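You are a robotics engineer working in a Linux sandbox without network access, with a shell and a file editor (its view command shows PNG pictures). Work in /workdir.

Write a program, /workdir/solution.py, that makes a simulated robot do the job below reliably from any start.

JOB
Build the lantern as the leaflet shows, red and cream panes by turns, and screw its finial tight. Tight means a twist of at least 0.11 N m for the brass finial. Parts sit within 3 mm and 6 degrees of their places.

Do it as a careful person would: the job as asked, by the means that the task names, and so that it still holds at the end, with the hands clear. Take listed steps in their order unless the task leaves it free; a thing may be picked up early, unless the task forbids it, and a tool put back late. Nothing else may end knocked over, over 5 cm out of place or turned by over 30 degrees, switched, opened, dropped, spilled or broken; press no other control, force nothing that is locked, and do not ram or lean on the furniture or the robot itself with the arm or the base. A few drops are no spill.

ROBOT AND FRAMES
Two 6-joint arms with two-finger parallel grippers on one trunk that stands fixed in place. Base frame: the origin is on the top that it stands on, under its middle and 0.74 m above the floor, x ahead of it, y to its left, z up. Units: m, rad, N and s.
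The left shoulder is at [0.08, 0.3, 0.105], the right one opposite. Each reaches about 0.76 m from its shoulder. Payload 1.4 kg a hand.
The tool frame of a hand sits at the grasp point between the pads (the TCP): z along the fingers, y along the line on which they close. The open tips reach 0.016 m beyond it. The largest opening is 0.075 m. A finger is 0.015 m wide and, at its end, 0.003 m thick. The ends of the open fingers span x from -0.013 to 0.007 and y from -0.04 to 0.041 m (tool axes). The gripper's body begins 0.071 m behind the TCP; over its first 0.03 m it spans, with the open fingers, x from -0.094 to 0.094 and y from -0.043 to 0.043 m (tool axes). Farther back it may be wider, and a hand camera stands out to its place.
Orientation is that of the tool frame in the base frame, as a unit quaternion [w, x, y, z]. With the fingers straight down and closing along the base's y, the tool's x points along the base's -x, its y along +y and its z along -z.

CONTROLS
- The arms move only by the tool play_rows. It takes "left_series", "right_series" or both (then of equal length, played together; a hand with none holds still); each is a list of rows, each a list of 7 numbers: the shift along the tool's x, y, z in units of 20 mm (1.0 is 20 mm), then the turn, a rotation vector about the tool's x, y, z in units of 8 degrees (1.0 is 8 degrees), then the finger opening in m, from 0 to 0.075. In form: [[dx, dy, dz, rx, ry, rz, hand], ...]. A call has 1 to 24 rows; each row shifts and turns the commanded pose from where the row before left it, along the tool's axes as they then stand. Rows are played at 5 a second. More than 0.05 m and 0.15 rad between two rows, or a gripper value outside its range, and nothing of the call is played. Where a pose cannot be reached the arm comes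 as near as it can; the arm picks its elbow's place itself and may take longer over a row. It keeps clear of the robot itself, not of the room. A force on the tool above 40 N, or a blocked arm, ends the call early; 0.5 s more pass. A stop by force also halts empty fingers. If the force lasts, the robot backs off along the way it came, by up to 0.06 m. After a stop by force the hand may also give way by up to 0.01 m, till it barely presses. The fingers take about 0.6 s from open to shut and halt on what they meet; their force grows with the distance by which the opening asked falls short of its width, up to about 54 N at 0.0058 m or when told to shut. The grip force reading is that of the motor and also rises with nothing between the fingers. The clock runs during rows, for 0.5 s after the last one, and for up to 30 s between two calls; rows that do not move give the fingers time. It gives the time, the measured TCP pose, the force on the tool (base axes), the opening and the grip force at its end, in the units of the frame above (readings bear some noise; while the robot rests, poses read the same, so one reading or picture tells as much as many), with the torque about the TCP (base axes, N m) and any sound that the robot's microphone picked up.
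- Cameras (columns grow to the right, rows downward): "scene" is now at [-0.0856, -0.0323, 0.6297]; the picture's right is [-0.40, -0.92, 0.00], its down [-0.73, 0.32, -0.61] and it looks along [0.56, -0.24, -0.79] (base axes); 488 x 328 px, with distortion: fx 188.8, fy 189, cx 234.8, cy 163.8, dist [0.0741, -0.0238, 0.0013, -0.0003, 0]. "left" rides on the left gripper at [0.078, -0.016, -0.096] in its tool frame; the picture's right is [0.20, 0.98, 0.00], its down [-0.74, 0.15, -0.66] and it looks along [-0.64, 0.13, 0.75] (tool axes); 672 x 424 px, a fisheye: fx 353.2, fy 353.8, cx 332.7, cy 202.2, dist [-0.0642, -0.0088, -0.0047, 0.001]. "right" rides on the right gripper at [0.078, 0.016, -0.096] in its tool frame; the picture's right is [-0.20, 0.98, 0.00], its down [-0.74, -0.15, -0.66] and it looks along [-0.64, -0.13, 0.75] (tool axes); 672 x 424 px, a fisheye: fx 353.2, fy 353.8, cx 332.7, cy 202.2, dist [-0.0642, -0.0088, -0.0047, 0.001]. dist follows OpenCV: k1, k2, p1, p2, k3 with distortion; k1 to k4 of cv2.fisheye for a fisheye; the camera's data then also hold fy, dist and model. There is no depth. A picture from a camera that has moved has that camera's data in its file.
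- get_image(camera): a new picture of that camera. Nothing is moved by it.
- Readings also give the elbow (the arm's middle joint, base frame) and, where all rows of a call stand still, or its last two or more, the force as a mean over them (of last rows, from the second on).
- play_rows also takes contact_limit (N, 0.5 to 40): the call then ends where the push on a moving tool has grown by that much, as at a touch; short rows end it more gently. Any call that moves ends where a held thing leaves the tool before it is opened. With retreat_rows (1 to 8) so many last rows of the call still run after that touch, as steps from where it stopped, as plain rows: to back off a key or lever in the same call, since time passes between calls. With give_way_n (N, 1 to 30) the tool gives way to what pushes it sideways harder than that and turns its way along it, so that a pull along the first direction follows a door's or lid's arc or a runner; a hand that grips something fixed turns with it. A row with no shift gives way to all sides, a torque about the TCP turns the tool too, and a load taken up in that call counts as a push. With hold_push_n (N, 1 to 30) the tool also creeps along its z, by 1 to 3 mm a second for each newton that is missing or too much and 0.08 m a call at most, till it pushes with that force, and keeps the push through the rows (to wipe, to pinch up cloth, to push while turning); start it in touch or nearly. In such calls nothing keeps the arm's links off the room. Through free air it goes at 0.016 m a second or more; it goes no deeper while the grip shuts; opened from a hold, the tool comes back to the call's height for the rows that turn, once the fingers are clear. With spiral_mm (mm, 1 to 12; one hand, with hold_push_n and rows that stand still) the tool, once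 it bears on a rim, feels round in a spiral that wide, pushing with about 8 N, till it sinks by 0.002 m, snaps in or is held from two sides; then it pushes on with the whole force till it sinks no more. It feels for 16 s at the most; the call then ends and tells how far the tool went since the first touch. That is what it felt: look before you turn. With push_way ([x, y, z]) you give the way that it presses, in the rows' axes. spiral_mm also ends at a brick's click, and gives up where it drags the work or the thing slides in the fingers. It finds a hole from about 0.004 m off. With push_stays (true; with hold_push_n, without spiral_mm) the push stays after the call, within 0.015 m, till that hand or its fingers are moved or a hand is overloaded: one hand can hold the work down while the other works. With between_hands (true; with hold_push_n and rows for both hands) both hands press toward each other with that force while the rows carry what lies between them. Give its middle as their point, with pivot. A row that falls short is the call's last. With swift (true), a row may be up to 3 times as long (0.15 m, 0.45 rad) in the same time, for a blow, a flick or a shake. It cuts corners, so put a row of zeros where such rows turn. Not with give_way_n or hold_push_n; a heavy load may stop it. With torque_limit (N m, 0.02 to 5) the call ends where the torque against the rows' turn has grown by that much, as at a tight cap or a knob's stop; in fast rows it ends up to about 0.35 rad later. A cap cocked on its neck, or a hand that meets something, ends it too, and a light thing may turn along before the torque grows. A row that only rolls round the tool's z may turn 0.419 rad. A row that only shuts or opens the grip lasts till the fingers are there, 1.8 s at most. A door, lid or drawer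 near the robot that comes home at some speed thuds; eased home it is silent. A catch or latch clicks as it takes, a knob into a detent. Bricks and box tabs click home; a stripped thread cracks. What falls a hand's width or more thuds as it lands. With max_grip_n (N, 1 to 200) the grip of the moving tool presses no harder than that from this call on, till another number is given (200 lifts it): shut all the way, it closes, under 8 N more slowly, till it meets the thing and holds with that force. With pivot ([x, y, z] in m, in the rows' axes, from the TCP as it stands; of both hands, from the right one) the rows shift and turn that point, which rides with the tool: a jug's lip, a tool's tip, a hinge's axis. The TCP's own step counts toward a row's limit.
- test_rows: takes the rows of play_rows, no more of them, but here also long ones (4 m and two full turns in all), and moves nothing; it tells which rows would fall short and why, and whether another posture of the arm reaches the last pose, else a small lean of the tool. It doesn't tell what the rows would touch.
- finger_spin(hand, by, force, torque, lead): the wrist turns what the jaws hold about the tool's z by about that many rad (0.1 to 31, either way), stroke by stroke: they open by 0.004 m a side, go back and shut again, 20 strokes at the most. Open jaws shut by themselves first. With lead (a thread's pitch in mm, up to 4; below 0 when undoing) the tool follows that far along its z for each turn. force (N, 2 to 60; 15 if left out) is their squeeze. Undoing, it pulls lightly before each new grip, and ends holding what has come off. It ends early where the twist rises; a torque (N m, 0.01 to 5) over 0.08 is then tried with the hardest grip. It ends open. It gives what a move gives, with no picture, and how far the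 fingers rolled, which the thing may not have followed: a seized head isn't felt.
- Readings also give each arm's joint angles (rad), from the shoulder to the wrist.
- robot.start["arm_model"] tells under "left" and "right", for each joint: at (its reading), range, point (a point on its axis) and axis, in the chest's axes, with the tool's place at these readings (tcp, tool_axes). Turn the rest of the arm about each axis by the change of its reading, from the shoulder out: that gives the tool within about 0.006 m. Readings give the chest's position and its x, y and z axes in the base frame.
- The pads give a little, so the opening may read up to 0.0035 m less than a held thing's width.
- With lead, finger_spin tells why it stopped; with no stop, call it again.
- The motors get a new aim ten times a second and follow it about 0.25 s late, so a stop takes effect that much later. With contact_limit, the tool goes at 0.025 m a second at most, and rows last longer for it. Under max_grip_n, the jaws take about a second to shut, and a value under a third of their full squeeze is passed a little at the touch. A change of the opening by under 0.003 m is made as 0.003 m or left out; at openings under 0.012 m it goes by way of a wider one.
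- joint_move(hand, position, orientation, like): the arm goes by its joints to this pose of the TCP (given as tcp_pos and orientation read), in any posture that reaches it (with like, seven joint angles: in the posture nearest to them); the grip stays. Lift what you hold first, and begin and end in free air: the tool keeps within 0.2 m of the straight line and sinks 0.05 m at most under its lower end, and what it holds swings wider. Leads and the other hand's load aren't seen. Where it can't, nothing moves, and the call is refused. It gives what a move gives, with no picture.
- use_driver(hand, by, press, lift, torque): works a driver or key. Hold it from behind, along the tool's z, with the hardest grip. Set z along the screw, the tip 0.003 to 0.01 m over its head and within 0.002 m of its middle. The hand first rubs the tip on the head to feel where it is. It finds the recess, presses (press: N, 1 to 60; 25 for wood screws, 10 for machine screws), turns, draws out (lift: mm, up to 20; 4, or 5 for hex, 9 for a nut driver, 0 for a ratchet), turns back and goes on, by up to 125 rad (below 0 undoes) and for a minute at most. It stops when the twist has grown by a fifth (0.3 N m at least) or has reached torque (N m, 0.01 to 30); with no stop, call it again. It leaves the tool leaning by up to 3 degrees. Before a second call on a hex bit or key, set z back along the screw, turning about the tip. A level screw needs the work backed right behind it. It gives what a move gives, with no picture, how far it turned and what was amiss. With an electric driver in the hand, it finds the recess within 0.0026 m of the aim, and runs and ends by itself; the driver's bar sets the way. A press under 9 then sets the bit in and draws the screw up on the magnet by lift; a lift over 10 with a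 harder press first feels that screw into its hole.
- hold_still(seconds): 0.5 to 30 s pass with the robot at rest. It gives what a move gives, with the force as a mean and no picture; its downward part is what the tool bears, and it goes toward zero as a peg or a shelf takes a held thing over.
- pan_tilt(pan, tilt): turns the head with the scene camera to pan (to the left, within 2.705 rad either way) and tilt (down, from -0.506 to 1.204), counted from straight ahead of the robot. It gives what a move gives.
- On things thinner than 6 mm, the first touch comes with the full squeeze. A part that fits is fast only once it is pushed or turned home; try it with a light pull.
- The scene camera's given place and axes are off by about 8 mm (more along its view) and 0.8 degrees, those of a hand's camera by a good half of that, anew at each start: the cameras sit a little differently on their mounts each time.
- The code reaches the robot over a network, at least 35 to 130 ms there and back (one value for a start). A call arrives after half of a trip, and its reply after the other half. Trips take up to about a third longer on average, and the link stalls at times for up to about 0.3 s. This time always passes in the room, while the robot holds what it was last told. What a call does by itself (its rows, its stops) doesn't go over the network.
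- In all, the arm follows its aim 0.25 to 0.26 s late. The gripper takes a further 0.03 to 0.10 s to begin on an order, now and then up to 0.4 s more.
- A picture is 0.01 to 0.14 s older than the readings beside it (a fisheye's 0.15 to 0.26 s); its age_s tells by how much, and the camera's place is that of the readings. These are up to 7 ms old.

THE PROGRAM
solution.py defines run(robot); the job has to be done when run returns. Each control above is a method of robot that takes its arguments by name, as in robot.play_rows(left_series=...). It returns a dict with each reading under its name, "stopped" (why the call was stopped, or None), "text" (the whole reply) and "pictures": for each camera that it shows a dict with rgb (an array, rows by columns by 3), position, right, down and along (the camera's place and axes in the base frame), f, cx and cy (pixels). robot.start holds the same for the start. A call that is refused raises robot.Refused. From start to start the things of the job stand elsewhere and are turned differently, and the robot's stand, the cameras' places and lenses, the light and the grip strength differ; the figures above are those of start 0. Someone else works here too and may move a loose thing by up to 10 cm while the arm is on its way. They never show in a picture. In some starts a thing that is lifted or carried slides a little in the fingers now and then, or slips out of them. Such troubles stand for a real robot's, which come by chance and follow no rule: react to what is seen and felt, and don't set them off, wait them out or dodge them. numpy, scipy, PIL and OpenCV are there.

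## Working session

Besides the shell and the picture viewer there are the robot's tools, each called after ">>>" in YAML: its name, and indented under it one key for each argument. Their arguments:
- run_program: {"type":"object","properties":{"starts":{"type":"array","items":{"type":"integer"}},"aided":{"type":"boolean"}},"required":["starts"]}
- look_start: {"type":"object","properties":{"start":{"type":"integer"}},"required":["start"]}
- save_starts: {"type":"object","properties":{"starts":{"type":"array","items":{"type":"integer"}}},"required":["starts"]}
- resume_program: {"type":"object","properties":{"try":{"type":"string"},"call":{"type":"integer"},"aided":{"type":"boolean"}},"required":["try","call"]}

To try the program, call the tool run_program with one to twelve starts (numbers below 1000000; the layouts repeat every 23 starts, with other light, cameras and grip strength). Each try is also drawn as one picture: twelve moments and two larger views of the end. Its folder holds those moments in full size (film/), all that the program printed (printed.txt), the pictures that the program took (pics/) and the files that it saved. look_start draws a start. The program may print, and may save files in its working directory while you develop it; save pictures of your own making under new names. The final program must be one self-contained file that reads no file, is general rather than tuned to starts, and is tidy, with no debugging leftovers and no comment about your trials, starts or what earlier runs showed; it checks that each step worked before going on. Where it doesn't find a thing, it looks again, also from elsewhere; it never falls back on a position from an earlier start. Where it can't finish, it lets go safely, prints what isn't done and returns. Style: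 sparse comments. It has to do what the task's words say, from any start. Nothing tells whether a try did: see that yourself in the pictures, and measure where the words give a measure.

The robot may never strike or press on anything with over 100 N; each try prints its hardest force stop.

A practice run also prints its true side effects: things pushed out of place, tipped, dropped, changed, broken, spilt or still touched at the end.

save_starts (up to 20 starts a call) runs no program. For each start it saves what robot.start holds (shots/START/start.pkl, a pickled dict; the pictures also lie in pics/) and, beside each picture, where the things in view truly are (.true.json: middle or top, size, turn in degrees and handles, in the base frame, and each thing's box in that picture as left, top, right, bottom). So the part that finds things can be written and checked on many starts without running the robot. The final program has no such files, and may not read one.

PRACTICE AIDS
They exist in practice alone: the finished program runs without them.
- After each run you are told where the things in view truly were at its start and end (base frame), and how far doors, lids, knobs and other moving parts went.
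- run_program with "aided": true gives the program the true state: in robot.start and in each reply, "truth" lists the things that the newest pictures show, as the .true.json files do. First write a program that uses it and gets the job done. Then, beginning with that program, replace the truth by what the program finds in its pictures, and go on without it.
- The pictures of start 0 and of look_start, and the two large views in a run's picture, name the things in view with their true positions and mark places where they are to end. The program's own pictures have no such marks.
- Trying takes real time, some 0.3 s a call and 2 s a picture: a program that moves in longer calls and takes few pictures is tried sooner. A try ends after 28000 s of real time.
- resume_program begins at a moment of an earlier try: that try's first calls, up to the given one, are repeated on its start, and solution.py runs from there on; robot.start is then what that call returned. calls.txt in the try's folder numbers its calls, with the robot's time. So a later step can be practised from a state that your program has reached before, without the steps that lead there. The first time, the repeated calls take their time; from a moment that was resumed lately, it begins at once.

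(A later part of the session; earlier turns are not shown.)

```bash
cd /workdir; cat src/e_find*; cat src/g_work*
```

```text
# ---------------------------------------------------------------- finding the parts

def spot_base(pic):
    """Finds the base by the wood inside its ring, in a picture whose pose may be degrees off."""
    eye, best = pic.pose[:3, 3], None
    _, _, stats, centres = cv2.connectedComponentsWithStats(
        ((pic.tint("wood") > 0.9) & (pic.blind == 0)).astype(np.uint8), connectivity=4)
    for centre, (_, _, w, h, area) in zip(centres[1:], stats[1:]):
        p = pic.on_level(centre, RING_TOP)
        size = max(w, h) / pic.f[0] * length(p - eye)
        if not 0.027 < size < 0.052 or area < 0.65 * w * h or min(w, h) < 12:
            continue
        poses = [flat(0, 0, yaw) @ pose(-Z * RING_TOP) for yaw in np.arange(0, 60, 3) * DEG]
        poses = [shifted(t, eye + (p - eye) * k) for k in np.arange(0.85, 1.16, 0.025) for t in poses]
        scores = np.concatenate([sweep(pic, BASE, poses[k::20], 3.0) for k in range(20)])
        k = int(scores.argmax())
        guess = poses[k % 13 * 20 + k // 13]
        f = fit(pic, BASE, guess, [0.012] * 3 + [0.06] * 3, (8, 6, 5, 4, 3, 3, 2, 2, 1.5))
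        if f.seen > 150 and f.match > 0.6 and (best is None or f.match > best.match):
            best = f
    return best


def same_turn(t, like, period=60 * DEG):
    """The pose of a symmetric part, numbered the way that is nearest to another."""
    d = heading((inv(like) @ t)[:3, 0])
    return t @ flat(0, 0, wrap(d, period) - d)


def camera_on_hand(side, pics):
    """The camera's pose in the tool's axes, as the fingers in pictures of the open hand show it."""
    views = []
    for pic in pics:
        view = copy.copy(pic)
        view.pose, view.blind = CAMERA[side], np.zeros_like(pic.blind)
        views.append(view)
    model = make_fingers(pics[0].width)
    steps = np.arange(-15, 15.1, 1.5) * MM
    poses = [pose(CAMERA[side][:3, :3] @ (a, b, c)) for a in steps for b in steps for c in (-0.01, 0, 0.01)]
    start = poses[int(sum(sweep(v, model, poses, 3.0, around=np.eye(4)) for v in views).argmax())]
    f = fit(views, model, np.eye(4), [0.006] * 3 + [0.012] * 3, (8, 6, 5, 4, 3, 2, 2), start=start)
    return [inv(f.pose) @ CAMERA[side]] if f.match > 0.4 else []


class TableMap:
    """What pictures say about the materials at each place over the table."""
    STEP, LOW, SIZE = 0.003, np.array([-0.08, -0.8]), (260, 370)

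    def __init__(self, pics, doubt=0.5):
        self.pics, self.doubt, self.levels = pics, doubt, {}
        self.grid = np.stack(np.meshgrid(*map(np.arange, self.SIZE), indexing="ij"), -1) * self.STEP + self.LOW

    def level(self, tint, z):
        if (tint, z) not in self.levels:
            points = np.dstack([self.grid, np.full(self.SIZE, z)]).astype(np.float32)
            total, weight = np.zeros(self.SIZE), np.full(self.SIZE, float(self.doubt))
            for pic in self.pics:
                uv = pic.project(points)
                w = pic.usable(uv) / (((points - pic.pose[:3, 3]) ** 2).sum(-1) + 0.02)
                total += w * pic.sample(uv, pic.tint(tint))
                weight += w
            self.levels[tint, z] = (total / weight).astype(np.float32)
        return self.levels[tint, z]

    def mean(self, image, offsets):
        """At each place, the image's mean over points that lie so far from it."""
        cells = np.rint(np.asarray(offsets)[:, :2] / self.STEP).astype(int)
        reach = np.abs(cells).max()
        kernel = np.zeros((2 * reach + 1,) * 2, np.float32)
        np.add.at(kernel, tuple((cells + reach).T), 1 / len(cells))
        return cv2.filter2D(image, -1, kernel, borderType=cv2.BORDER_CONSTANT)

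    def spot(self, tint, z, inner, outer):
        image = self.level(tint, z)
        return self.mean(image, hoops(0, inner)) - self.mean(image, hoops(outer, outer + 0.012))

    def peaks(self, score, count, spacing, taken=(), least=0.1):
        score = np.where(np.linalg.norm(self.grid - shoulder("right")[:2], axis=-1) < 0.6, score, -1)
        for place, radius in taken:
            score[np.linalg.norm(self.grid - place[:2], axis=-1) < radius] = -1
        for _ in range(count):
            cell = np.unravel_index(score.argmax(), score.shape)
            if score[cell] < least:
                return
            yield self.grid[cell], cell
            score[np.linalg.norm(self.grid - self.grid[cell], axis=-1) < spacing] = -1

    def pattern(self, layers, count):
        """The best flat poses for (image, points, weight) layers that are the same after a half turn."""
        yaws = np.arange(-90, 90, 3) * DEG
        scores = np.array([sum(w * self.mean(image, points @ rot(Z * yaw)[:2, :2].T) for image, points, w in layers)
                           for yaw in yaws])
        return [flat(*p, yaws[scores[(slice(None),) + cell].argmax()])
                for p, cell in self.peaks(scores.max(0), count, 0.02)]


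def hoops(inner, outer):
    return np.array([r * bearing(a)[:2] for r in np.linspace(inner, outer, 5)
                     for a in np.linspace(0, 2 * np.pi, 1 + int(r / 0.0006), endpoint=False)])


def clearest(pics, model, t, others, count):
    merit = [len(outline(p, model, t, others)) / (0.15 + length(p.pose[:3, 3] - t[:3, 3])) for p in pics]
    return [pics[k] for k in np.argsort(merit)[::-1][:count] if merit[k] > 0]


def confirm(pics, model, guesses, spread, others=(), least=40, views=3, reach=2):
    """Fits a model in the clearest pictures, each from the best of some guesses; the best fit comes first."""
    found, steps = [], np.arange(-reach, reach + 1) * 0.0027
    shifts = np.array([pose((x, y, 0)) for x in steps for y in steps])
    for pic in clearest(pics, model, guesses[0], others, views):
        scores = [sweep(pic, model, shifts @ t, 2.5, others) for t in guesses]
        k, n = np.unravel_index(np.argmax(scores), np.shape(scores))
        f = fit(pic, model, shifts[n] @ guesses[k], spread, (5, 4, 3, 3, 2, 2, 1.5), others)
        if f.seen >= least:
            found.append((pic, f))
    return sorted(found, key=lambda s: -s[1].match * min(1.0, s[1].seen / (2.0 * least)))


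def best_of(candidates, enough, least, views=2):
    """The first candidate that surely fits, or else the one that fits best."""
    best, most = None, least
    for found in candidates:
        merit = np.mean([f.match for _, f in found[:views]] + [least] * (len(found) < views))
        if found and merit > most:
            best, most = found[0][1].pose, merit
        if most > enough:
            break
    return best


ON_TABLE = np.r_[8 * MM, 8 * MM, 2 * MM, 0.5 * DEG, 0.5 * DEG, 5 * DEG]
ON_ITS_SIDE = np.r_[2 * MM, 8 * MM, 8 * MM, 12 * DEG, 1.5 * DEG, 1 * DEG]
SLID = np.r_[4 * MM, 0.2 * MM, 5 * MM, 0.1 * DEG, 6 * DEG, 0.1 * DEG]


def find_hexagon(table, model, others, taken):
    score = table.spot("wood", 0.02, 0.072, 0.105)
    return best_of((confirm(table.pics, model, [flat(*p, yaw * DEG) for yaw in range(0, 60, 4)], ON_TABLE, others, 100)
                    for p, _ in table.peaks(score, 6, 0.015, taken, 0.3)), 0.65, 0.4)


def find_candle(table, others, taken):
    score = table.spot("white", CANDLE_TOP, 0.017, 0.026) + table.spot("brass", 0.054, 0.004, 0.01)
    return best_of((confirm(table.pics, CANDLE, [flat(*p)], ON_TABLE, others, 35, reach=3)
                    for p, _ in table.peaks(score, 8, 0.02, taken)), 0.75, 0.55)


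def lying(model, place, yaw):
    """The pose of a part on its side; its x points down."""
    height = (model.balls[:, 0] + model.balls[:, 3]).max()
    return flat(*place[:2], yaw, height) @ pose(r=rot(Y * 90 * DEG)) @ pose(-model.middle)


def find_finial(table, others, taken):
    def poses(p):
        yield [lying(FINIAL, p, yaw * DEG) @ pose(Z * 0.004) for yaw in range(0, 360, 15)], ON_ITS_SIDE
        yield [flat(*p)], ON_TABLE

    score = table.spot("brass", 0.013, 0.009, 0.027)
    return best_of((confirm(table.pics, FINIAL, guesses, spread, others, 22, reach=5)
                    for p, _ in table.peaks(score, 10, 0.025, taken) for guesses, spread in poses(p)), 0.8, 0.62)


def find_post_rack(table):
    wood = sum(table.level("wood", z) for z in (0.06, 0.09, 0.12)) / 3
    layers = [(wood, np.vstack([t[:2, 3] + hoops(inner, outer) for t in POST_PLACES]), weight)
              for inner, outer, weight in ((0, 0.004, 1), (0.014, 0.022, -1))]
    return best_of((confirm(table.pics, POST_RACK, [t], ON_TABLE, (), 100) for t in table.pattern(layers, 4)), 0.6, 0.4)


def find_pane_rack(table):
    def bars(dx, ys):
        return np.array([t[:2, 3] + (x, y) for t in PANE_PLACES for x in dx for y in ys])

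    across = np.linspace(-0.024, 0.024, 17)
    wood, top = sum(table.level("wood", z) for z in (0.06, 0.09, 0.12)) / 3, table.level("wood", 0.132)
    layers = [(wood, bars([0], [-0.024, 0.024]), 1), (top, bars([0], across), 1),
              (top, bars([-0.02, 0.02], across), -1), (wood, bars([0], [-0.038, 0.038]), -1)]
    rack = best_of((confirm(table.pics, PANE_RACK, [t], ON_TABLE, (), 100, 5) for t in table.pattern(layers, 1)), 1.0, 0.3)
    if rack is None:
        return None

    def stands(k):
        poses = [rack @ PANE_PLACES[0] @ pose(X * 0.045 * k, rot(Y * a * DEG)) for a in range(-4, 5)]
        return sum(sweep(pic, ANY_PANE, poses, 2.5) for pic in table.pics).max()

    # The row fits nearly as well when it is off by one pane.
    return rack @ pose(X * 0.045 * (np.convolve([stands(k) for k in range(-1, 7)], np.ones(6), "valid").argmax() - 1))


def strays(pics, model, known, near):
    """Rough poses of a part that may lie in any way, from its tint where the known balls don't account for it."""
    views = [copy.copy(pic) for pic in pics]
    for view in views:
        view.blind = view.blind.copy()
        for balls in known:
            blind_out(view, balls, 2)
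    table, cell = TableMap(views, 15), np.array([TableMap.STEP, TableMap.STEP, 0.005])
    first = np.r_[TableMap.LOW, cell[2] / 2]
    volume = np.dstack([table.level(model.tint, z) for z in np.arange(first[2], 0.18, cell[2])])
    blurred = functools.lru_cache(None)(lambda size: gaussian_filter(volume, size * MM / cell, mode="nearest"))
    contrast = functools.lru_cache(None)(lambda blur: blurred(blur - 1.5) - 0.7 * blurred(20))

    def score(poses, blur, _):
        points = model.tinted @ poses[:, :3, :3].transpose(0, 2, 1) + poses[:, None, :3, 3]
        values = map_coordinates(contrast(blur), np.moveaxis((points - first) / cell, -1, 0), order=1, mode="nearest")
        return 3 * (values - 60 * np.maximum(first[2] - points[..., 2], 0)).mean(1)

    options, covered = [], np.full((1, 3), np.inf)
    far = 0.5 * np.linalg.norm(table.grid - near[:2], axis=-1)
    for p, at in table.peaks(contrast(5).max(2) - far, 30, 0.025, least=-1):
        t = pose(np.r_[p, first[2] + cell[2] * contrast(5)[at].argmax()] - model.middle)
        if len(options) < 12 and (len(options) < 2 or np.linalg.norm(covered[:, :2] - p, axis=1).min() > 0.012):
            for wide in (1.0, 0.3):
                t = narrow_down(score, t, pose(apply(t, model.middle)), np.repeat([0.03, 1.6], 3) * wide, 8000)[0]
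            options.append((score(t[None], 2.5, None)[0] / 3 - far[at], t))
            covered = np.vstack([covered, apply(t, model.balls[:, :3])])
    return [t for _, t in sorted(options, key=lambda o: -o[0])]


def refine(pics, model, t, others):
    """Fits a model whose rough pose may be off in any direction, and upside down, in several pictures at once."""
    def score(poses, blur, best):
        return sum((sweep(pic, model, poses, 0.6 * blur, others, best) for pic in pics), np.zeros(len(poses)))

    pics, fits = clearest(pics, model, t, others, 5), []
    frame, deviations = t @ pose(model.middle), np.repeat([4 * MM, 4 * DEG], 3)
    for guess in (t, t @ upended(model)):
        guess = narrow_down(score, guess, frame, deviations, 600)[0]
        root = spread_at(frame, deviations / 2, guess)
        fits.append(fit(pics, model, guess, root @ root.T, (4, 3, 2, 2, 1.5), others))
    return max(fits, key=lambda f: f.match + 0.03 * f.pose[2, 2])


def upended(model):
    return turned(np.eye(4), Y * np.pi, model.middle)


def redness(pics, t, others):
    """How much of a pane's silk looks red."""
    shares = []
    for pic in pics:
        eye = apply(inv(t), pic.pose[:3, 3])
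        points = apply(t, [[np.sign(eye[0]) * PANE[0] / 2, y, z] for y in (-0.012, 0, 0.012)
                           for z in np.linspace(0.03, 0.12, 10)])
        uv = pic.project(points)
        ok = pic.usable(uv) & ~hidden(points, pic.pose[:3, 3], others, 0.004)
        if abs(eye[0]) > 0.2 * length(eye - 0.1 * Z):
            shares += list(pic.sample(uv, pic.tint("red"))[ok])
    return float(np.mean(shares)) if len(shares) > 5 else np.nan


def near_edge(pic, t):
    """The way from a pane's middle to its edge on the camera's side, in its own axes."""
    return Y * np.sign(apply(inv(t), pic.pose[:3, 3])[1])


def foot_shift(pic, t):
    """How far towards the camera a held pane's foot is seen against the table, or None."""
    steps, near = np.arange(-0.016, 0.016, 0.00025), near_edge(pic, t)
    uv = pic.project(apply(t, [[near * (PANE[1] / 2 + u) + X * x * MM for x in range(-2, 3)] for u in steps]))
    uv = uv[:np.r_[pic.usable(uv, 1).all(1), False].argmin()]
    if len(uv) < 3:
        return None
    runs = np.flatnonzero(np.diff(np.r_[False, pic.sample(uv, pic.tint("wood")).max(1) > 0.5, False])).reshape(-1, 2)
    end = runs[np.diff(runs).argmax(), 1] if len(runs) else 0
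    if end == len(uv):
        return None
    first = max(end - 6, 0)
    return steps[first + np.gradient(pic.sample(uv)[..., 1].min(1))[first:first + 14].argmax()]


def pane_has_slid(pic, t):
    """The camera sees a held pane edge on, so only the ends of its near edge tell."""
    edge, drops = near_edge(pic, t) * PANE[1] / 2, np.arange(-0.003, 0.012, 0.0002)
    uv = pic.project(apply(t, [[edge + (x, 0, PANE[2] - d) for x in (-MM, 0, MM)] for d in drops]))
    tones = np.log(pic.sample(uv).mean(1) + 8)
    steps = np.linalg.norm(tones[6:] - tones[:-6], axis=1) * pic.usable(uv[:-6]).all(1)
    if steps.max() > 0.4 and drops[steps.argmax() + 3] > 0.003:
        return True
    shift = foot_shift(pic, t)
    return bool(pic.usable(pic.project(apply(t, edge)), 5)) if shift is None else abs(shift) > 0.0024


def stands_straight(pics, post, others):
    """Whether a post's head is seen over its socket."""
    leans = np.array([(a, b, 0) for a in range(-11, 12) for b in range(-11, 12)]) * DEG
    poses = np.array([post @ turned(np.eye(4), v, 0.012 * Z) for v in leans])
    scores = [s for s in (sweep(pic, POST, poses, 3.0, others, post, HEAD) for pic in pics) if s.any()]
    if not scores:
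        return True
    score = np.mean(scores, 0) - 0.5 * np.linalg.norm(leans, axis=1)
    return score.max() > 0.08 and length(leans[score.argmax()]) < 2.5 * DEG


# ---------------------------------------------------------------- the workplace

class Part:
    """A loose part with its pose, or one that sits on a host."""

    def __init__(self, name, model, t=None, host=None):
        self.name, self.model = name, model
        self.leave(t, host)

    def leave(self, t, host=None):
        self.place, self.host, self.astray = t, host, False

    @property
    def pose(self):
        return placed(self.place, self.host)

    def solids(self):
        return [moved_solid(s, self.pose) for s in self.model.solids]


class Lost(Trouble):
    """A part is not where it was."""

    def __init__(self, part):
        super().__init__(f"the {part.name} is not where it was")
        part.astray = True


def placed(t, host):
    return t if host is None else host.pose @ t


def level(t):
    return flat(t[0, 3], t[1, 3], heading(t[:3, 0]))


def found(t, name):
    if t is None:
        raise Trouble(f"the {name} is not to be seen")
    return t


def reaching(side, radius, around, z, yaw=0, tilt=0, out=0):
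    """A tool pose by its radius and bearing from the shoulder; angles in degrees."""
    p = shoulder(side) * [1, 1, 0] + bearing(around * DEG) * radius + z * Z
    return pose(p, rot(bearing((around - 90) * DEG) * out * DEG) @ hand_axes((around + yaw) * DEG, tilt * DEG))


SURVEY = ([(0.15, a, 0.195, 0, 14) for a in (-50, -15, 20, 55)]
          + [(0.25, a, 0.205, -80, 0, 15) for a in (55, 20, -15)] + [(0.25, a, 0.205, 80, 0, 15) for a in (-15, -50, -85)]
          + [(0.36, a, 0.205, 80, 0, 20) for a in (-50, -20, 15)])
ROUGH = np.r_[[6 * MM] * 3, [1.2 * DEG] * 3]
WIDE = (8, 6, 5, 4, 3, 2, 2, 1.5)


class Workplace:
    """Knows where everything is, and moves a hand among it."""

    def __init__(self, robot):
        self.arm, self.other = Arm(robot, "right"), Arm(robot, "left")
        self.base, self.roof = Part("base", BASE), Part("roof", ROOF)
        self.candle, self.finial = Part("candle", CANDLE), Part("finial", FINIAL)
        self.rack, self.post_rack = Part("pane rack", PANE_RACK), Part("post rack", POST_RACK)
        self.parts, self.posts, self.panes, self.fixed = [], [], [], []
        self.held = self.in_hand = None
        self.offsets = itertools.cycle((0, 12, -12, 6, -6))

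    def known(self, *without):
        """The parts that are thought to be where they were last seen."""
        return [p for p in self.parts if p not in without and self.held not in (p, p.host or p)
                and (p is self.base or not p.astray)]

    def solids(self, *without):
        return self.fixed + self.other.bulk() + [s for p in self.known(*without) for s in p.solids()]

    def built(self):
        return [p for p in self.parts if self.base in (p, p.host)]

    def racked(self):
        return [p for p in self.panes if p.host is self.rack and p is not self.held]

    def lantern(self):
        """A model of the base with what is built on it."""
        m = Model().include(BASE, np.eye(4))
        for part in self.parts:
            if part.host is self.base and part.name in ("post", "roof"):
                m.include(part.model, part.place)
            elif part.host is self.base:
                m.solids += [moved_solid(s, part.place) for s in part.model.solids]
        return m

    def covers(self, pic, *without):
        """The solids that may hide something in a picture."""
        carried = self.held is not None and self.held not in without
        return self.solids(*without) + ([moved_solid(s, pic.tool @ self.in_hand) for s in self.held.model.solids]
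                                        if carried else [])

    def room(self, *without, opening=None):
        load = None if self.held is None else moved_balls(self.held.model.balls, self.in_hand)
        return Room(self.arm, self.solids(*without), load, opening)

    def way_to(self, tool):
        room, (goal, spare) = self.room(), self.arm.motors(tool)
        return spare > -0.005 and (room.route(self.arm.q, goal, 0.018 + self.arm.doubt) or room.route(self.arm.q, goal, 0.009))

    def travel(self, tool):
        path = self.way_to(tool)
        if not path:
            raise Trouble("no free way for the hand")
        if not self.arm.follow([q for q in path for _ in range(2)][:-1]):
            self.arm.play([])
            self.check_grip()
            raise Trouble("the hand was stopped on its way")

    def check_grip(self):
        if self.held is not None and self.arm.width < 0.002:
            part, self.held, self.arm.load = self.held, None, 0.0
            part.leave(self.arm.tool @ self.in_hand)
            raise Lost(part)

    def open_to(self, opening):
        """Sets the empty fingers, once nothing stands in their way."""
        rooms = [self.room(opening=o) for o in np.linspace(self.arm.opening, opening, 4)]
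        for _ in range(5):
            if min(room.clearance(self.arm.q) for room in rooms) < min(0.005, rooms[0].clearance(self.arm.q)) - MM:
                self.arm.slide(eased(self.arm, shifted(self.arm.tool, Z * 0.015)), rest=0)
        self.arm.opening = opening

    def viewpoints(self, point, count, distances, without):
        """Free tool poses that show a point from different sides."""
        room, others, options, chosen = self.room(), self.solids(*without), [], []
        for t in views_of(self.arm, point, distances):
            q, spare = self.arm.motors(t)
            eye = (t @ self.arm.mount())[:3, 3]
            if spare > 0.03 and room.clearance(q) > 0.02 and not hidden(point[None], eye, others, 0.004)[0]:
                options.append((t, q, unit(eye - point)))
        while options and len(chosen) < count:
            best = max(options, key=lambda o: min([length(o[2] - c[2]) for c in chosen] + [9])
                       - 0.1 * apart(o[1], self.arm.q))
            chosen.append(best)
            options = [o for o in options if length(o[2] - best[2]) > 0.15]
        return [t for t, _, _ in sorted(chosen, key=lambda c: c[1][5])]

    def pictures_of(self, point, count, distances=(0.16, 0.2), without=()):
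        pics = []
        for t in self.viewpoints(point, count, distances, without):
            self.travel(t)
            pics.append(self.arm.picture())
        return pics

    def rise(self):
        """Takes both hands up from where they start, and the left one aside."""
        for arm in (self.other, self.arm):
            p = arm.tool[:3, 3]
            around = bearing_from(arm.side, p) / DEG
            arm.slide(reaching(arm.side, radius_from(arm.side, p) - 0.02, around, 0.165, 0, 8), rest=0)
            aside = 40 if arm.side == "left" else around
            arm.follow([arm.motors(reaching(arm.side, 0.24, aside, 0.225, 0, 19))[0]], rest=0)

    def look_round(self):
        """Pictures of the whole table from above, each time from other places."""
        pics, offset = [], next(self.offsets)
        for radius, around, *rest in SURVEY:
            tool = eased(self.arm, reaching("right", radius, around + offset, *rest))
            q = self.arm.motors(tool)[0]
            if not self.fixed:
                self.arm.follow([q])
            elif self.room().clearance(q) > 0.012 and self.way_to(tool):
                self.travel(tool)
            else:
                continue
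            pics.append(self.arm.picture(18 if self.arm.doubt else 6))
            if self.held is not None:
                blind_out(pics[-1], moved_balls(self.held.model.balls, pics[-1].tool @ self.in_hand))
        return pics

    def sightings(self, pics, part, others=()):
        fits = [(p, fit(p, part.model, part.pose, ROUGH, WIDE, others)) for p in pics]
        return [(p, f) for p, f in fits if f.seen > 120 and f.match > 0.55]

    def survey(self):
        """Finds all parts, and learns the arm's errors from how base and roof look from different sides."""
        arm, pics = self.arm, self.look_round()
        fingers = camera_on_hand("right", pics[:6])
        if fingers:
            arm.errors[MOUNT] = gap(CAMERA["right"], fingers[0])

        def adjust(*sightings):
            found(sightings[0] or None, "base")
            places = calibrate(arm, [seen for seen in sightings if seen], fingers)
            for part, t in zip((self.base, self.roof), places):
                part.leave(t)
            for p in pics:
                arm.place(p)

        for pic in pics:
            arm.place(pic, 8)
        base, loose = self.base, [self.roof, self.candle, self.finial]
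        adjust([(p, f) for p in pics for f in [spot_base(p)] if f])
        adjust(self.sightings(pics, base))
        table = TableMap(pics)
        self.list_racks(table, [base])
        for part in loose:
            part.leave(found(self.seek(part, table), part.name))
            self.parts.append(part)
        pics += self.pictures_of(apply(base.pose, 0.025 * Z), 5, (0.19,), [base])
        if fit(pics[-1], BASE, base.pose, ROUGH, WIDE, self.solids(base)).match < 0.35:
            raise Lost(base)
        for _ in range(2):
            adjust(*(self.sightings(pics, p, self.solids(p)) for p in (base, self.roof)))
        self.list_racks(TableMap(pics), [base] + loose)

    def list_racks(self, table, loose):
        posts, panes = level(found(find_post_rack(table), "post rack")), level(found(find_pane_rack(table), "pane rack"))
        self.post_rack.leave(posts)
        self.rack.leave(panes)
        self.posts = sorted((Part("post", POST, posts @ t) for t in POST_PLACES), key=lambda p: p.pose[:2, 3] @ (0.3, 1))
        self.panes = sorted((Part("pane", RED, t, self.rack) for t in PANE_PLACES), key=lambda p: p.pose[0, 3])
        self.parts = loose + self.posts + self.panes
        self.fixed = [moved_solid(POST_RACK.solids[-1], posts), moved_solid(PANE_RACK.solids[-1], panes),
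                      box_solid((0, -1, -0.1), (0.3, 1, 0.5), pose(X * (self.panes[-1].pose[0, 3] + 0.062), rot(Y * 15 * DEG))),
                      box_solid((0.12, posts[1, 3] + 0.1, 0), (1, 1, 0.07)),
                      box_solid((-0.075, -0.045, 0), (0.015, 0.045, 0.7))]
        reds = np.array([redness(table.pics, p.pose, self.solids(p)) for p in self.panes])
        if np.isnan(reds).any() or np.sort(reds)[3] - np.sort(reds)[2] < 0.15:
            raise Trouble("red and cream panes can't be told apart")
        for k in np.argsort(reds)[:3]:
            self.panes[k].model = CREAM

    def seek(self, part, table):
        """Searches the table for a part."""
        near = [p for p in (self.base, self.roof) if p is not part and p is not self.held and p in self.parts]
        if part is self.base:
            taken = [(p.pose[:3, 3], 0.14) for p in near if p.host is None]
            t = find_hexagon(table, self.lantern(), self.solids(*self.built()), taken)
            return t if t is None else same_turn(t, part.pose)
        others = self.solids(part)
        if part is self.roof:
            return find_hexagon(table, ROOF, others, [(self.base.pose[:3, 3], 0.14)])
        if part is self.candle:
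            return find_candle(table, others, [])
        if part is self.finial:
            return find_finial(table, others, [(self.base.pose[:3, 3], 0.09)])
        return None

    def scour(self, part, pics):
        """Finds a part that has fallen or been knocked over, and looks at it from close by."""
        model, others, before = part.model, self.solids(part), part.pose
        known = [moved_balls(p.model.balls, p.pose) for p in self.known(part)]
        fits = [refine(pics, model, t, others) for t in strays(pics, model, known, before[:3, 3])[:6]]
        for f in sorted((f for f in fits if f.match > 0.3 and f.seen > 40), key=lambda f: -f.match)[:3]:
            part.leave(f.pose)
            f = refine(pics + self.pictures_of(apply(f.pose, model.middle), 4, without=[part]), model, f.pose, others)
            if f.match > 0.42:
                balls = moved_balls(model.balls, f.pose)
                t = shifted(f.pose, Z * max(0.0, (balls[:, 3] - balls[:, 2]).max()))
                return t if part.name in ("pane", "roof") else t @ flat(0, 0, heading(-t[2]))
        part.leave(before)
        raise Lost(part)

    def locate(self, part, table):
        """Looks for a part where it was, and then all over the table."""
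        model, own = (self.lantern(), self.built()) if part is self.base else (part.model, [part])
        t = best_of([confirm(table.pics, model, [part.pose], ROUGH / 3, self.solids(*own), 20)], 1.0, 0.5)
        if t is not None and (part.host is not None or part.name not in ("post", "pane")):
            return part.leave(t if part.host is None else part.place, part.host)
        t = self.seek(part, table)
        part.leave(self.scour(part, table.pics) if t is None and part is not self.base else found(t, part.name))
```

```bash
cd /workdir; cat src/h_hand*; cat src/k_job* src/z_run*
```

```text
# ---------------------------------------------------------------- picking and placing

def spin(a):
    return flat(0, 0, a * DEG)


def hold(height, tilt, back=0.0, yaw=0.0):
    """A tool pose in a part's axes; angles in degrees."""
    return spin(yaw) @ pose((-back, 0, height), hand_axes(0, tilt * DEG))


def pane_hold(height, tilt):
    """Beyond a tilt of 15 degrees the camera no longer sees the pane's foot."""
    return hold(height, tilt, 0.016 - tilt * 0.0005, 90)


def tip_hold(height, tilt, reach):
    """A hold on a lying part, in which the fingertips come so far beyond its middle."""
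    tips = 0.016 * abs(np.sin(tilt * DEG)) + 0.006 * abs(np.cos(tilt * DEG))
    return hold(height, tilt, np.sign(tilt) * (tips - reach))


def tip_holds(model, heights, reaches):
    """Those at all angles in which the part stays clear of the palm."""
    tilts = (-130, -116, -103, -90, -76, -62, -50, -35, -20, 20, 35, 45, 56, 64, 76, 90, 103, 116, 124)
    holds = [(abs(t) / 30 - 150 * r + 15 * (heights[0] - h), tip_hold(h, t, r)) for h in heights for r in reaches for t in tilts]
    return [(cost, g) for cost, g in holds if moved_balls(model.balls, inv(g))[:, 2].min() > -0.048]


# How a part is gripped and seated. holds are (cost, tool pose) choices, turns the motions that leave the part the same,
# depth how far it goes into its seat, and play how far off it may land there, across the fingers and along them.
Grasp = collections.namedtuple("Grasp", "holds turns width opening force depth play spread weight", defaults=[0.0])

ROUND = [spin(a) for a in range(0, 360, 15)]
GRASPS = {
    "base": Grasp([(abs(t - 4) / 20, hold(0.0378, t)) for t in (-4, 4, 12)], ROUND,
                  0.0462, 0.062, 40, 0.012, None, ON_TABLE, 5.0),
    "candle": Grasp([(abs(t - 8) / 20, hold(0.04, t)) for t in (-8, 0, 8, 16, 24)], ROUND,
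                    0.038, 0.06, 20, 0.009, (1.2 * MM, 1.2 * MM), ON_TABLE),
    "post": Grasp([(abs(t - 10) / 20 + 250 * (h - 0.133), hold(h, t)) for t in range(2, 27, 4) for h in (0.133, 0.143)],
                  ROUND, 0.0126, 0.032, 45, 0.012, (1.6 * MM, 1.6 * MM), np.r_[3 * MM, 3 * MM, MM, DEG, DEG, DEG]),
    "pane": Grasp([(abs(t - 10) / 20 + 1.2 * (t > 15) + 60 * (h - 0.114), pane_hold(h, t))
                   for t in (0, 5, 10, 15, 20, 25) for h in (0.114, 0.122)], ROUND[::12],
                  0.005, 0.032, 50, 0.013, (0.6 * MM, 1.1 * MM), np.r_[3 * MM, 3 * MM, MM, 0.3 * DEG, 2 * DEG, 1.5 * DEG]),
    "roof": Grasp([(abs(t - 20) / 20, hold(0.056, t, 0, yaw)) for t in (14, 20, 26, 32) for yaw in (0, 15, 30, 45)],
                  ROUND[::4], 0.0296, 0.05, 50, 0.012, (1.5 * MM, 1.5 * MM), ON_TABLE, 2.0),
    "finial": Grasp([(abs(t - 52) / 20, hold(0.017, t, 0.008)) for t in (34, 40, 46, 52, 58, 64)], ROUND,
                    0.0248, 0.048, 30, 0.0035, (0.9 * MM, 0.9 * MM), ON_ITS_SIDE),
}

# Grasps that only serve to put a part down another way.
FALLEN = np.repeat([2 * MM, 1 * DEG], 3)
MAKESHIFTS = {name: [GRASPS[name]._replace(**change) for change in changes] for name, changes in {
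    "candle": [dict(holds=tip_holds(CANDLE, [0.035], [0.008]), spread=ON_ITS_SIDE)],
    "post": [dict(holds=tip_holds(POST, [0.118, 0.09], [0.004, 0.01]), spread=FALLEN,
                  turns=ROUND + [t @ upended(POST) for t in ROUND])],
    "pane": [dict(holds=[(10 * (0.11 - h), hold(h, t, 0.004, 90)) for t in (10, 20) for h in (0.106, 0.096, 0.086)]),
             dict(holds=tip_holds(RED, [0.12, 0.09, 0.05, 0.012], [0.0005, 0.007]), width=PANE[1], opening=0.066, force=20, spread=FALLEN)],
    "finial": [dict(holds=[(0, hold(0.014, 90, 0.008) @ spin(roll)) for roll in (0, 180)])],
}.items()}


def squeezed(in_hand, flat_sided):
    """A part's pose in the tool's axes, once the pads have centred it."""
    side, z = in_hand[:3, np.abs(in_hand[1, :2]).argmax()], in_hand[:3, 2]
    t = turned(in_hand, swing(side, Y * np.sign(side[1])) if flat_sided else swing(z, z * [1, 0, 1]), np.zeros(3))
    return shifted(t, -Y * t[1, 3])


def between_pads(in_hand, wobble):
    """The covariance of a held part's pose; it slides and turns mostly in the pads' plane."""
    root = spread_at(np.eye(4), [1.5 * MM, 0.6 * MM, 1.5 * MM, wobble, DEG, wobble], in_hand)
    return root @ root.T


class Search:
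    """Where a seat may lie from where it was seen, given the taps that missed it."""
    STEP = 0.2 * MM

    def __init__(self, play):
        steps = np.arange(-30, 31) * self.STEP
        self.grid, self.play = np.stack(np.meshgrid(steps, steps, indexing="ij"), -1), np.array(play)
        far = ((self.grid / [0.7 * MM, 1.2 * MM]) ** 2).sum(-1)
        self.odds, self.taps = np.exp(-far / 2) + 0.05 * np.exp(-far / 12), 0

    def hits(self, at):
        return 0.85 * np.exp(-0.7 * (((self.grid - at) / self.play) ** 2).sum(-1) ** 2)

    def missed(self, at):
        self.odds *= 1 - self.hits(at)
        self.taps += 1

    def best(self):
        merit = cv2.filter2D(self.odds, -1, self.hits(0.0), borderType=cv2.BORDER_CONSTANT)
        return self.grid[np.unravel_index(merit.argmax(), merit.shape)]


def way_out(arm, tool):
    return [eased(arm, shifted(tool, Z * h)) for h in (0.012, 0.024, 0.036)]


def strain(room, tools):
    """How near tool poses come to the arm's limits and to other things; infinite where they fail."""
    solved = [room.arm.motors(t) for t in tools]
    spare = min(s for _, s in solved)
    if spare < 0.005:
        return np.inf
    clear = min(room.clearance(q) for q, _ in solved)
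    if clear < 0.0015:
        return np.inf
    q = solved[0][0]
    return (max(0.0, 0.05 / spare - 0.5) + max(0.0, 0.008 / clear - 0.7) + 0.1 * abs(q[5])
            + 2 * max(0.0, 62 * DEG - q[2]))


def easiest(options, strain_of):
    """Of (cost, option) pairs, the least sum of cost and strain, and its option."""
    best = (np.inf, None)
    for cost, option in sorted(options, key=lambda o: o[0]):
        if cost >= best[0]:
            break
        best = min(best, (cost + strain_of(option), option), key=lambda b: b[0])
    return best


class Reach:
    """How hard it is for the hand to hold a part with one grasp."""

    def __init__(self, arm, solids, grasp):
        self.arm, self.grasp = arm, grasp
        self.open, self.shut = (Room(arm, solids, None, opening) for opening in (grasp.opening, grasp.width))

    def effort(self, tool):
        """The strain of coming to the part with open fingers, and of lifting it out of its fit with shut ones."""
        near = strain(self.open, [tool, shifted(tool, Z * (self.grasp.depth + 0.005))])
        return near if np.isinf(near) else near + 0.5 * (strain(self.open, way_out(self.arm, tool)) + strain(self.shut, [tool]))

    def turn(self, t, g):
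        """The least effort of a hold on the part at a pose, and the turn of the part that gives it."""
        return easiest([(0, s) for s in self.grasp.turns], lambda s: self.effort(t @ s @ g))

    def holds_at(self, t):
        """The (cost, hold) choices that work at a pose."""
        holds = [(cost + self.turn(t, g)[0], g) for cost, g in self.grasp.holds]
        return [(cost, g) for cost, g in holds if cost < np.inf]

    def hold(self, start, target):
        """The easiest tool pose, in the part's axes, that takes it from one pose to another; or None."""
        def both_ends(g):
            cost = self.turn(start, g)[0]
            return cost if np.isinf(cost) else cost + self.turn(target, g)[0]

        g = easiest(self.grasp.holds, both_ends)[1]
        return g if g is None else self.turn(start, g)[1] @ g


# ---------------------------------------------------------------- the whole job

class Job(Fitter):
    def __init__(self, robot):
        super().__init__(robot)
        self.mishaps = (Trouble, robot.Refused, np.linalg.LinAlgError)
        self.surveyed = False

    def regain(self):
        """After a mishap, lifts the hand and looks where the loose parts are now."""
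        self.arm.sync()
        with contextlib.suppress(Lost):
            self.check_grip()
        self.lift_hand()
        if not self.steadied:
            self.withdraw_left()
        if not self.surveyed:
            return
        if self.held is None:
            self.open_to(OPEN)
        table = TableMap(self.look_round())
        self.check_grip()
        if self.held is not self.base:
            self.locate(self.base, table)
            if self.roof.host is None:
                self.knocked_posts(table.pics)
        for part in self.parts:
            movable = part in (self.roof, self.candle, self.finial) and part.host is None
            if part is not self.held and (movable or part.astray):
                self.locate(part, table)

    def work(self):
        """Takes the job up wherever it stands."""
        if not self.surveyed:
            self.survey()
            self.surveyed = True
        self.build_frame()
        self.fit_finial()

    def persevere(self, tries=14):
        for attempt in range(tries):
            try:
                if attempt:
                    self.regain()
                else:
                    self.rise()
                return self.work()
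            except self.mishaps as mishap:
                print(f"Setback: {mishap}.")

    def stand_down(self):
        """Puts down what is still held, and takes both hands away."""
        with contextlib.suppress(*self.mishaps):
            self.check_grip()
            if self.held is not None:
                self.put_away()
        with contextlib.suppress(*self.mishaps):
            if self.held is not None:
                self.arm.lower(ORIGIN, 0.02)
                self.let_go(self.arm.tool @ self.in_hand)
        with contextlib.suppress(*self.mishaps):
            self.withdraw_left()
        with contextlib.suppress(*self.mishaps):
            if self.surveyed:
                self.travel(reaching("right", 0.22, bearing_from("right", self.base.pose[:3, 3]) / DEG - 60, 0.22, 0, 19))

    def report(self):
        loose = collections.Counter(p.name for p in self.parts if p.host in (None, self.rack) and p is not self.base)
        if self.tight:
            print("The lantern is built and its finial is tight.")
        elif self.surveyed:
            print("Not done:", *(f"{count} x {name} not fitted," for name, count in loose.items()), "finial not tight.")
        else:
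            print("Not done: the parts were not all found, so nothing is built.")


def run(robot):
    job = Job(robot)
    job.persevere()
    job.stand_down()
    job.report()
```

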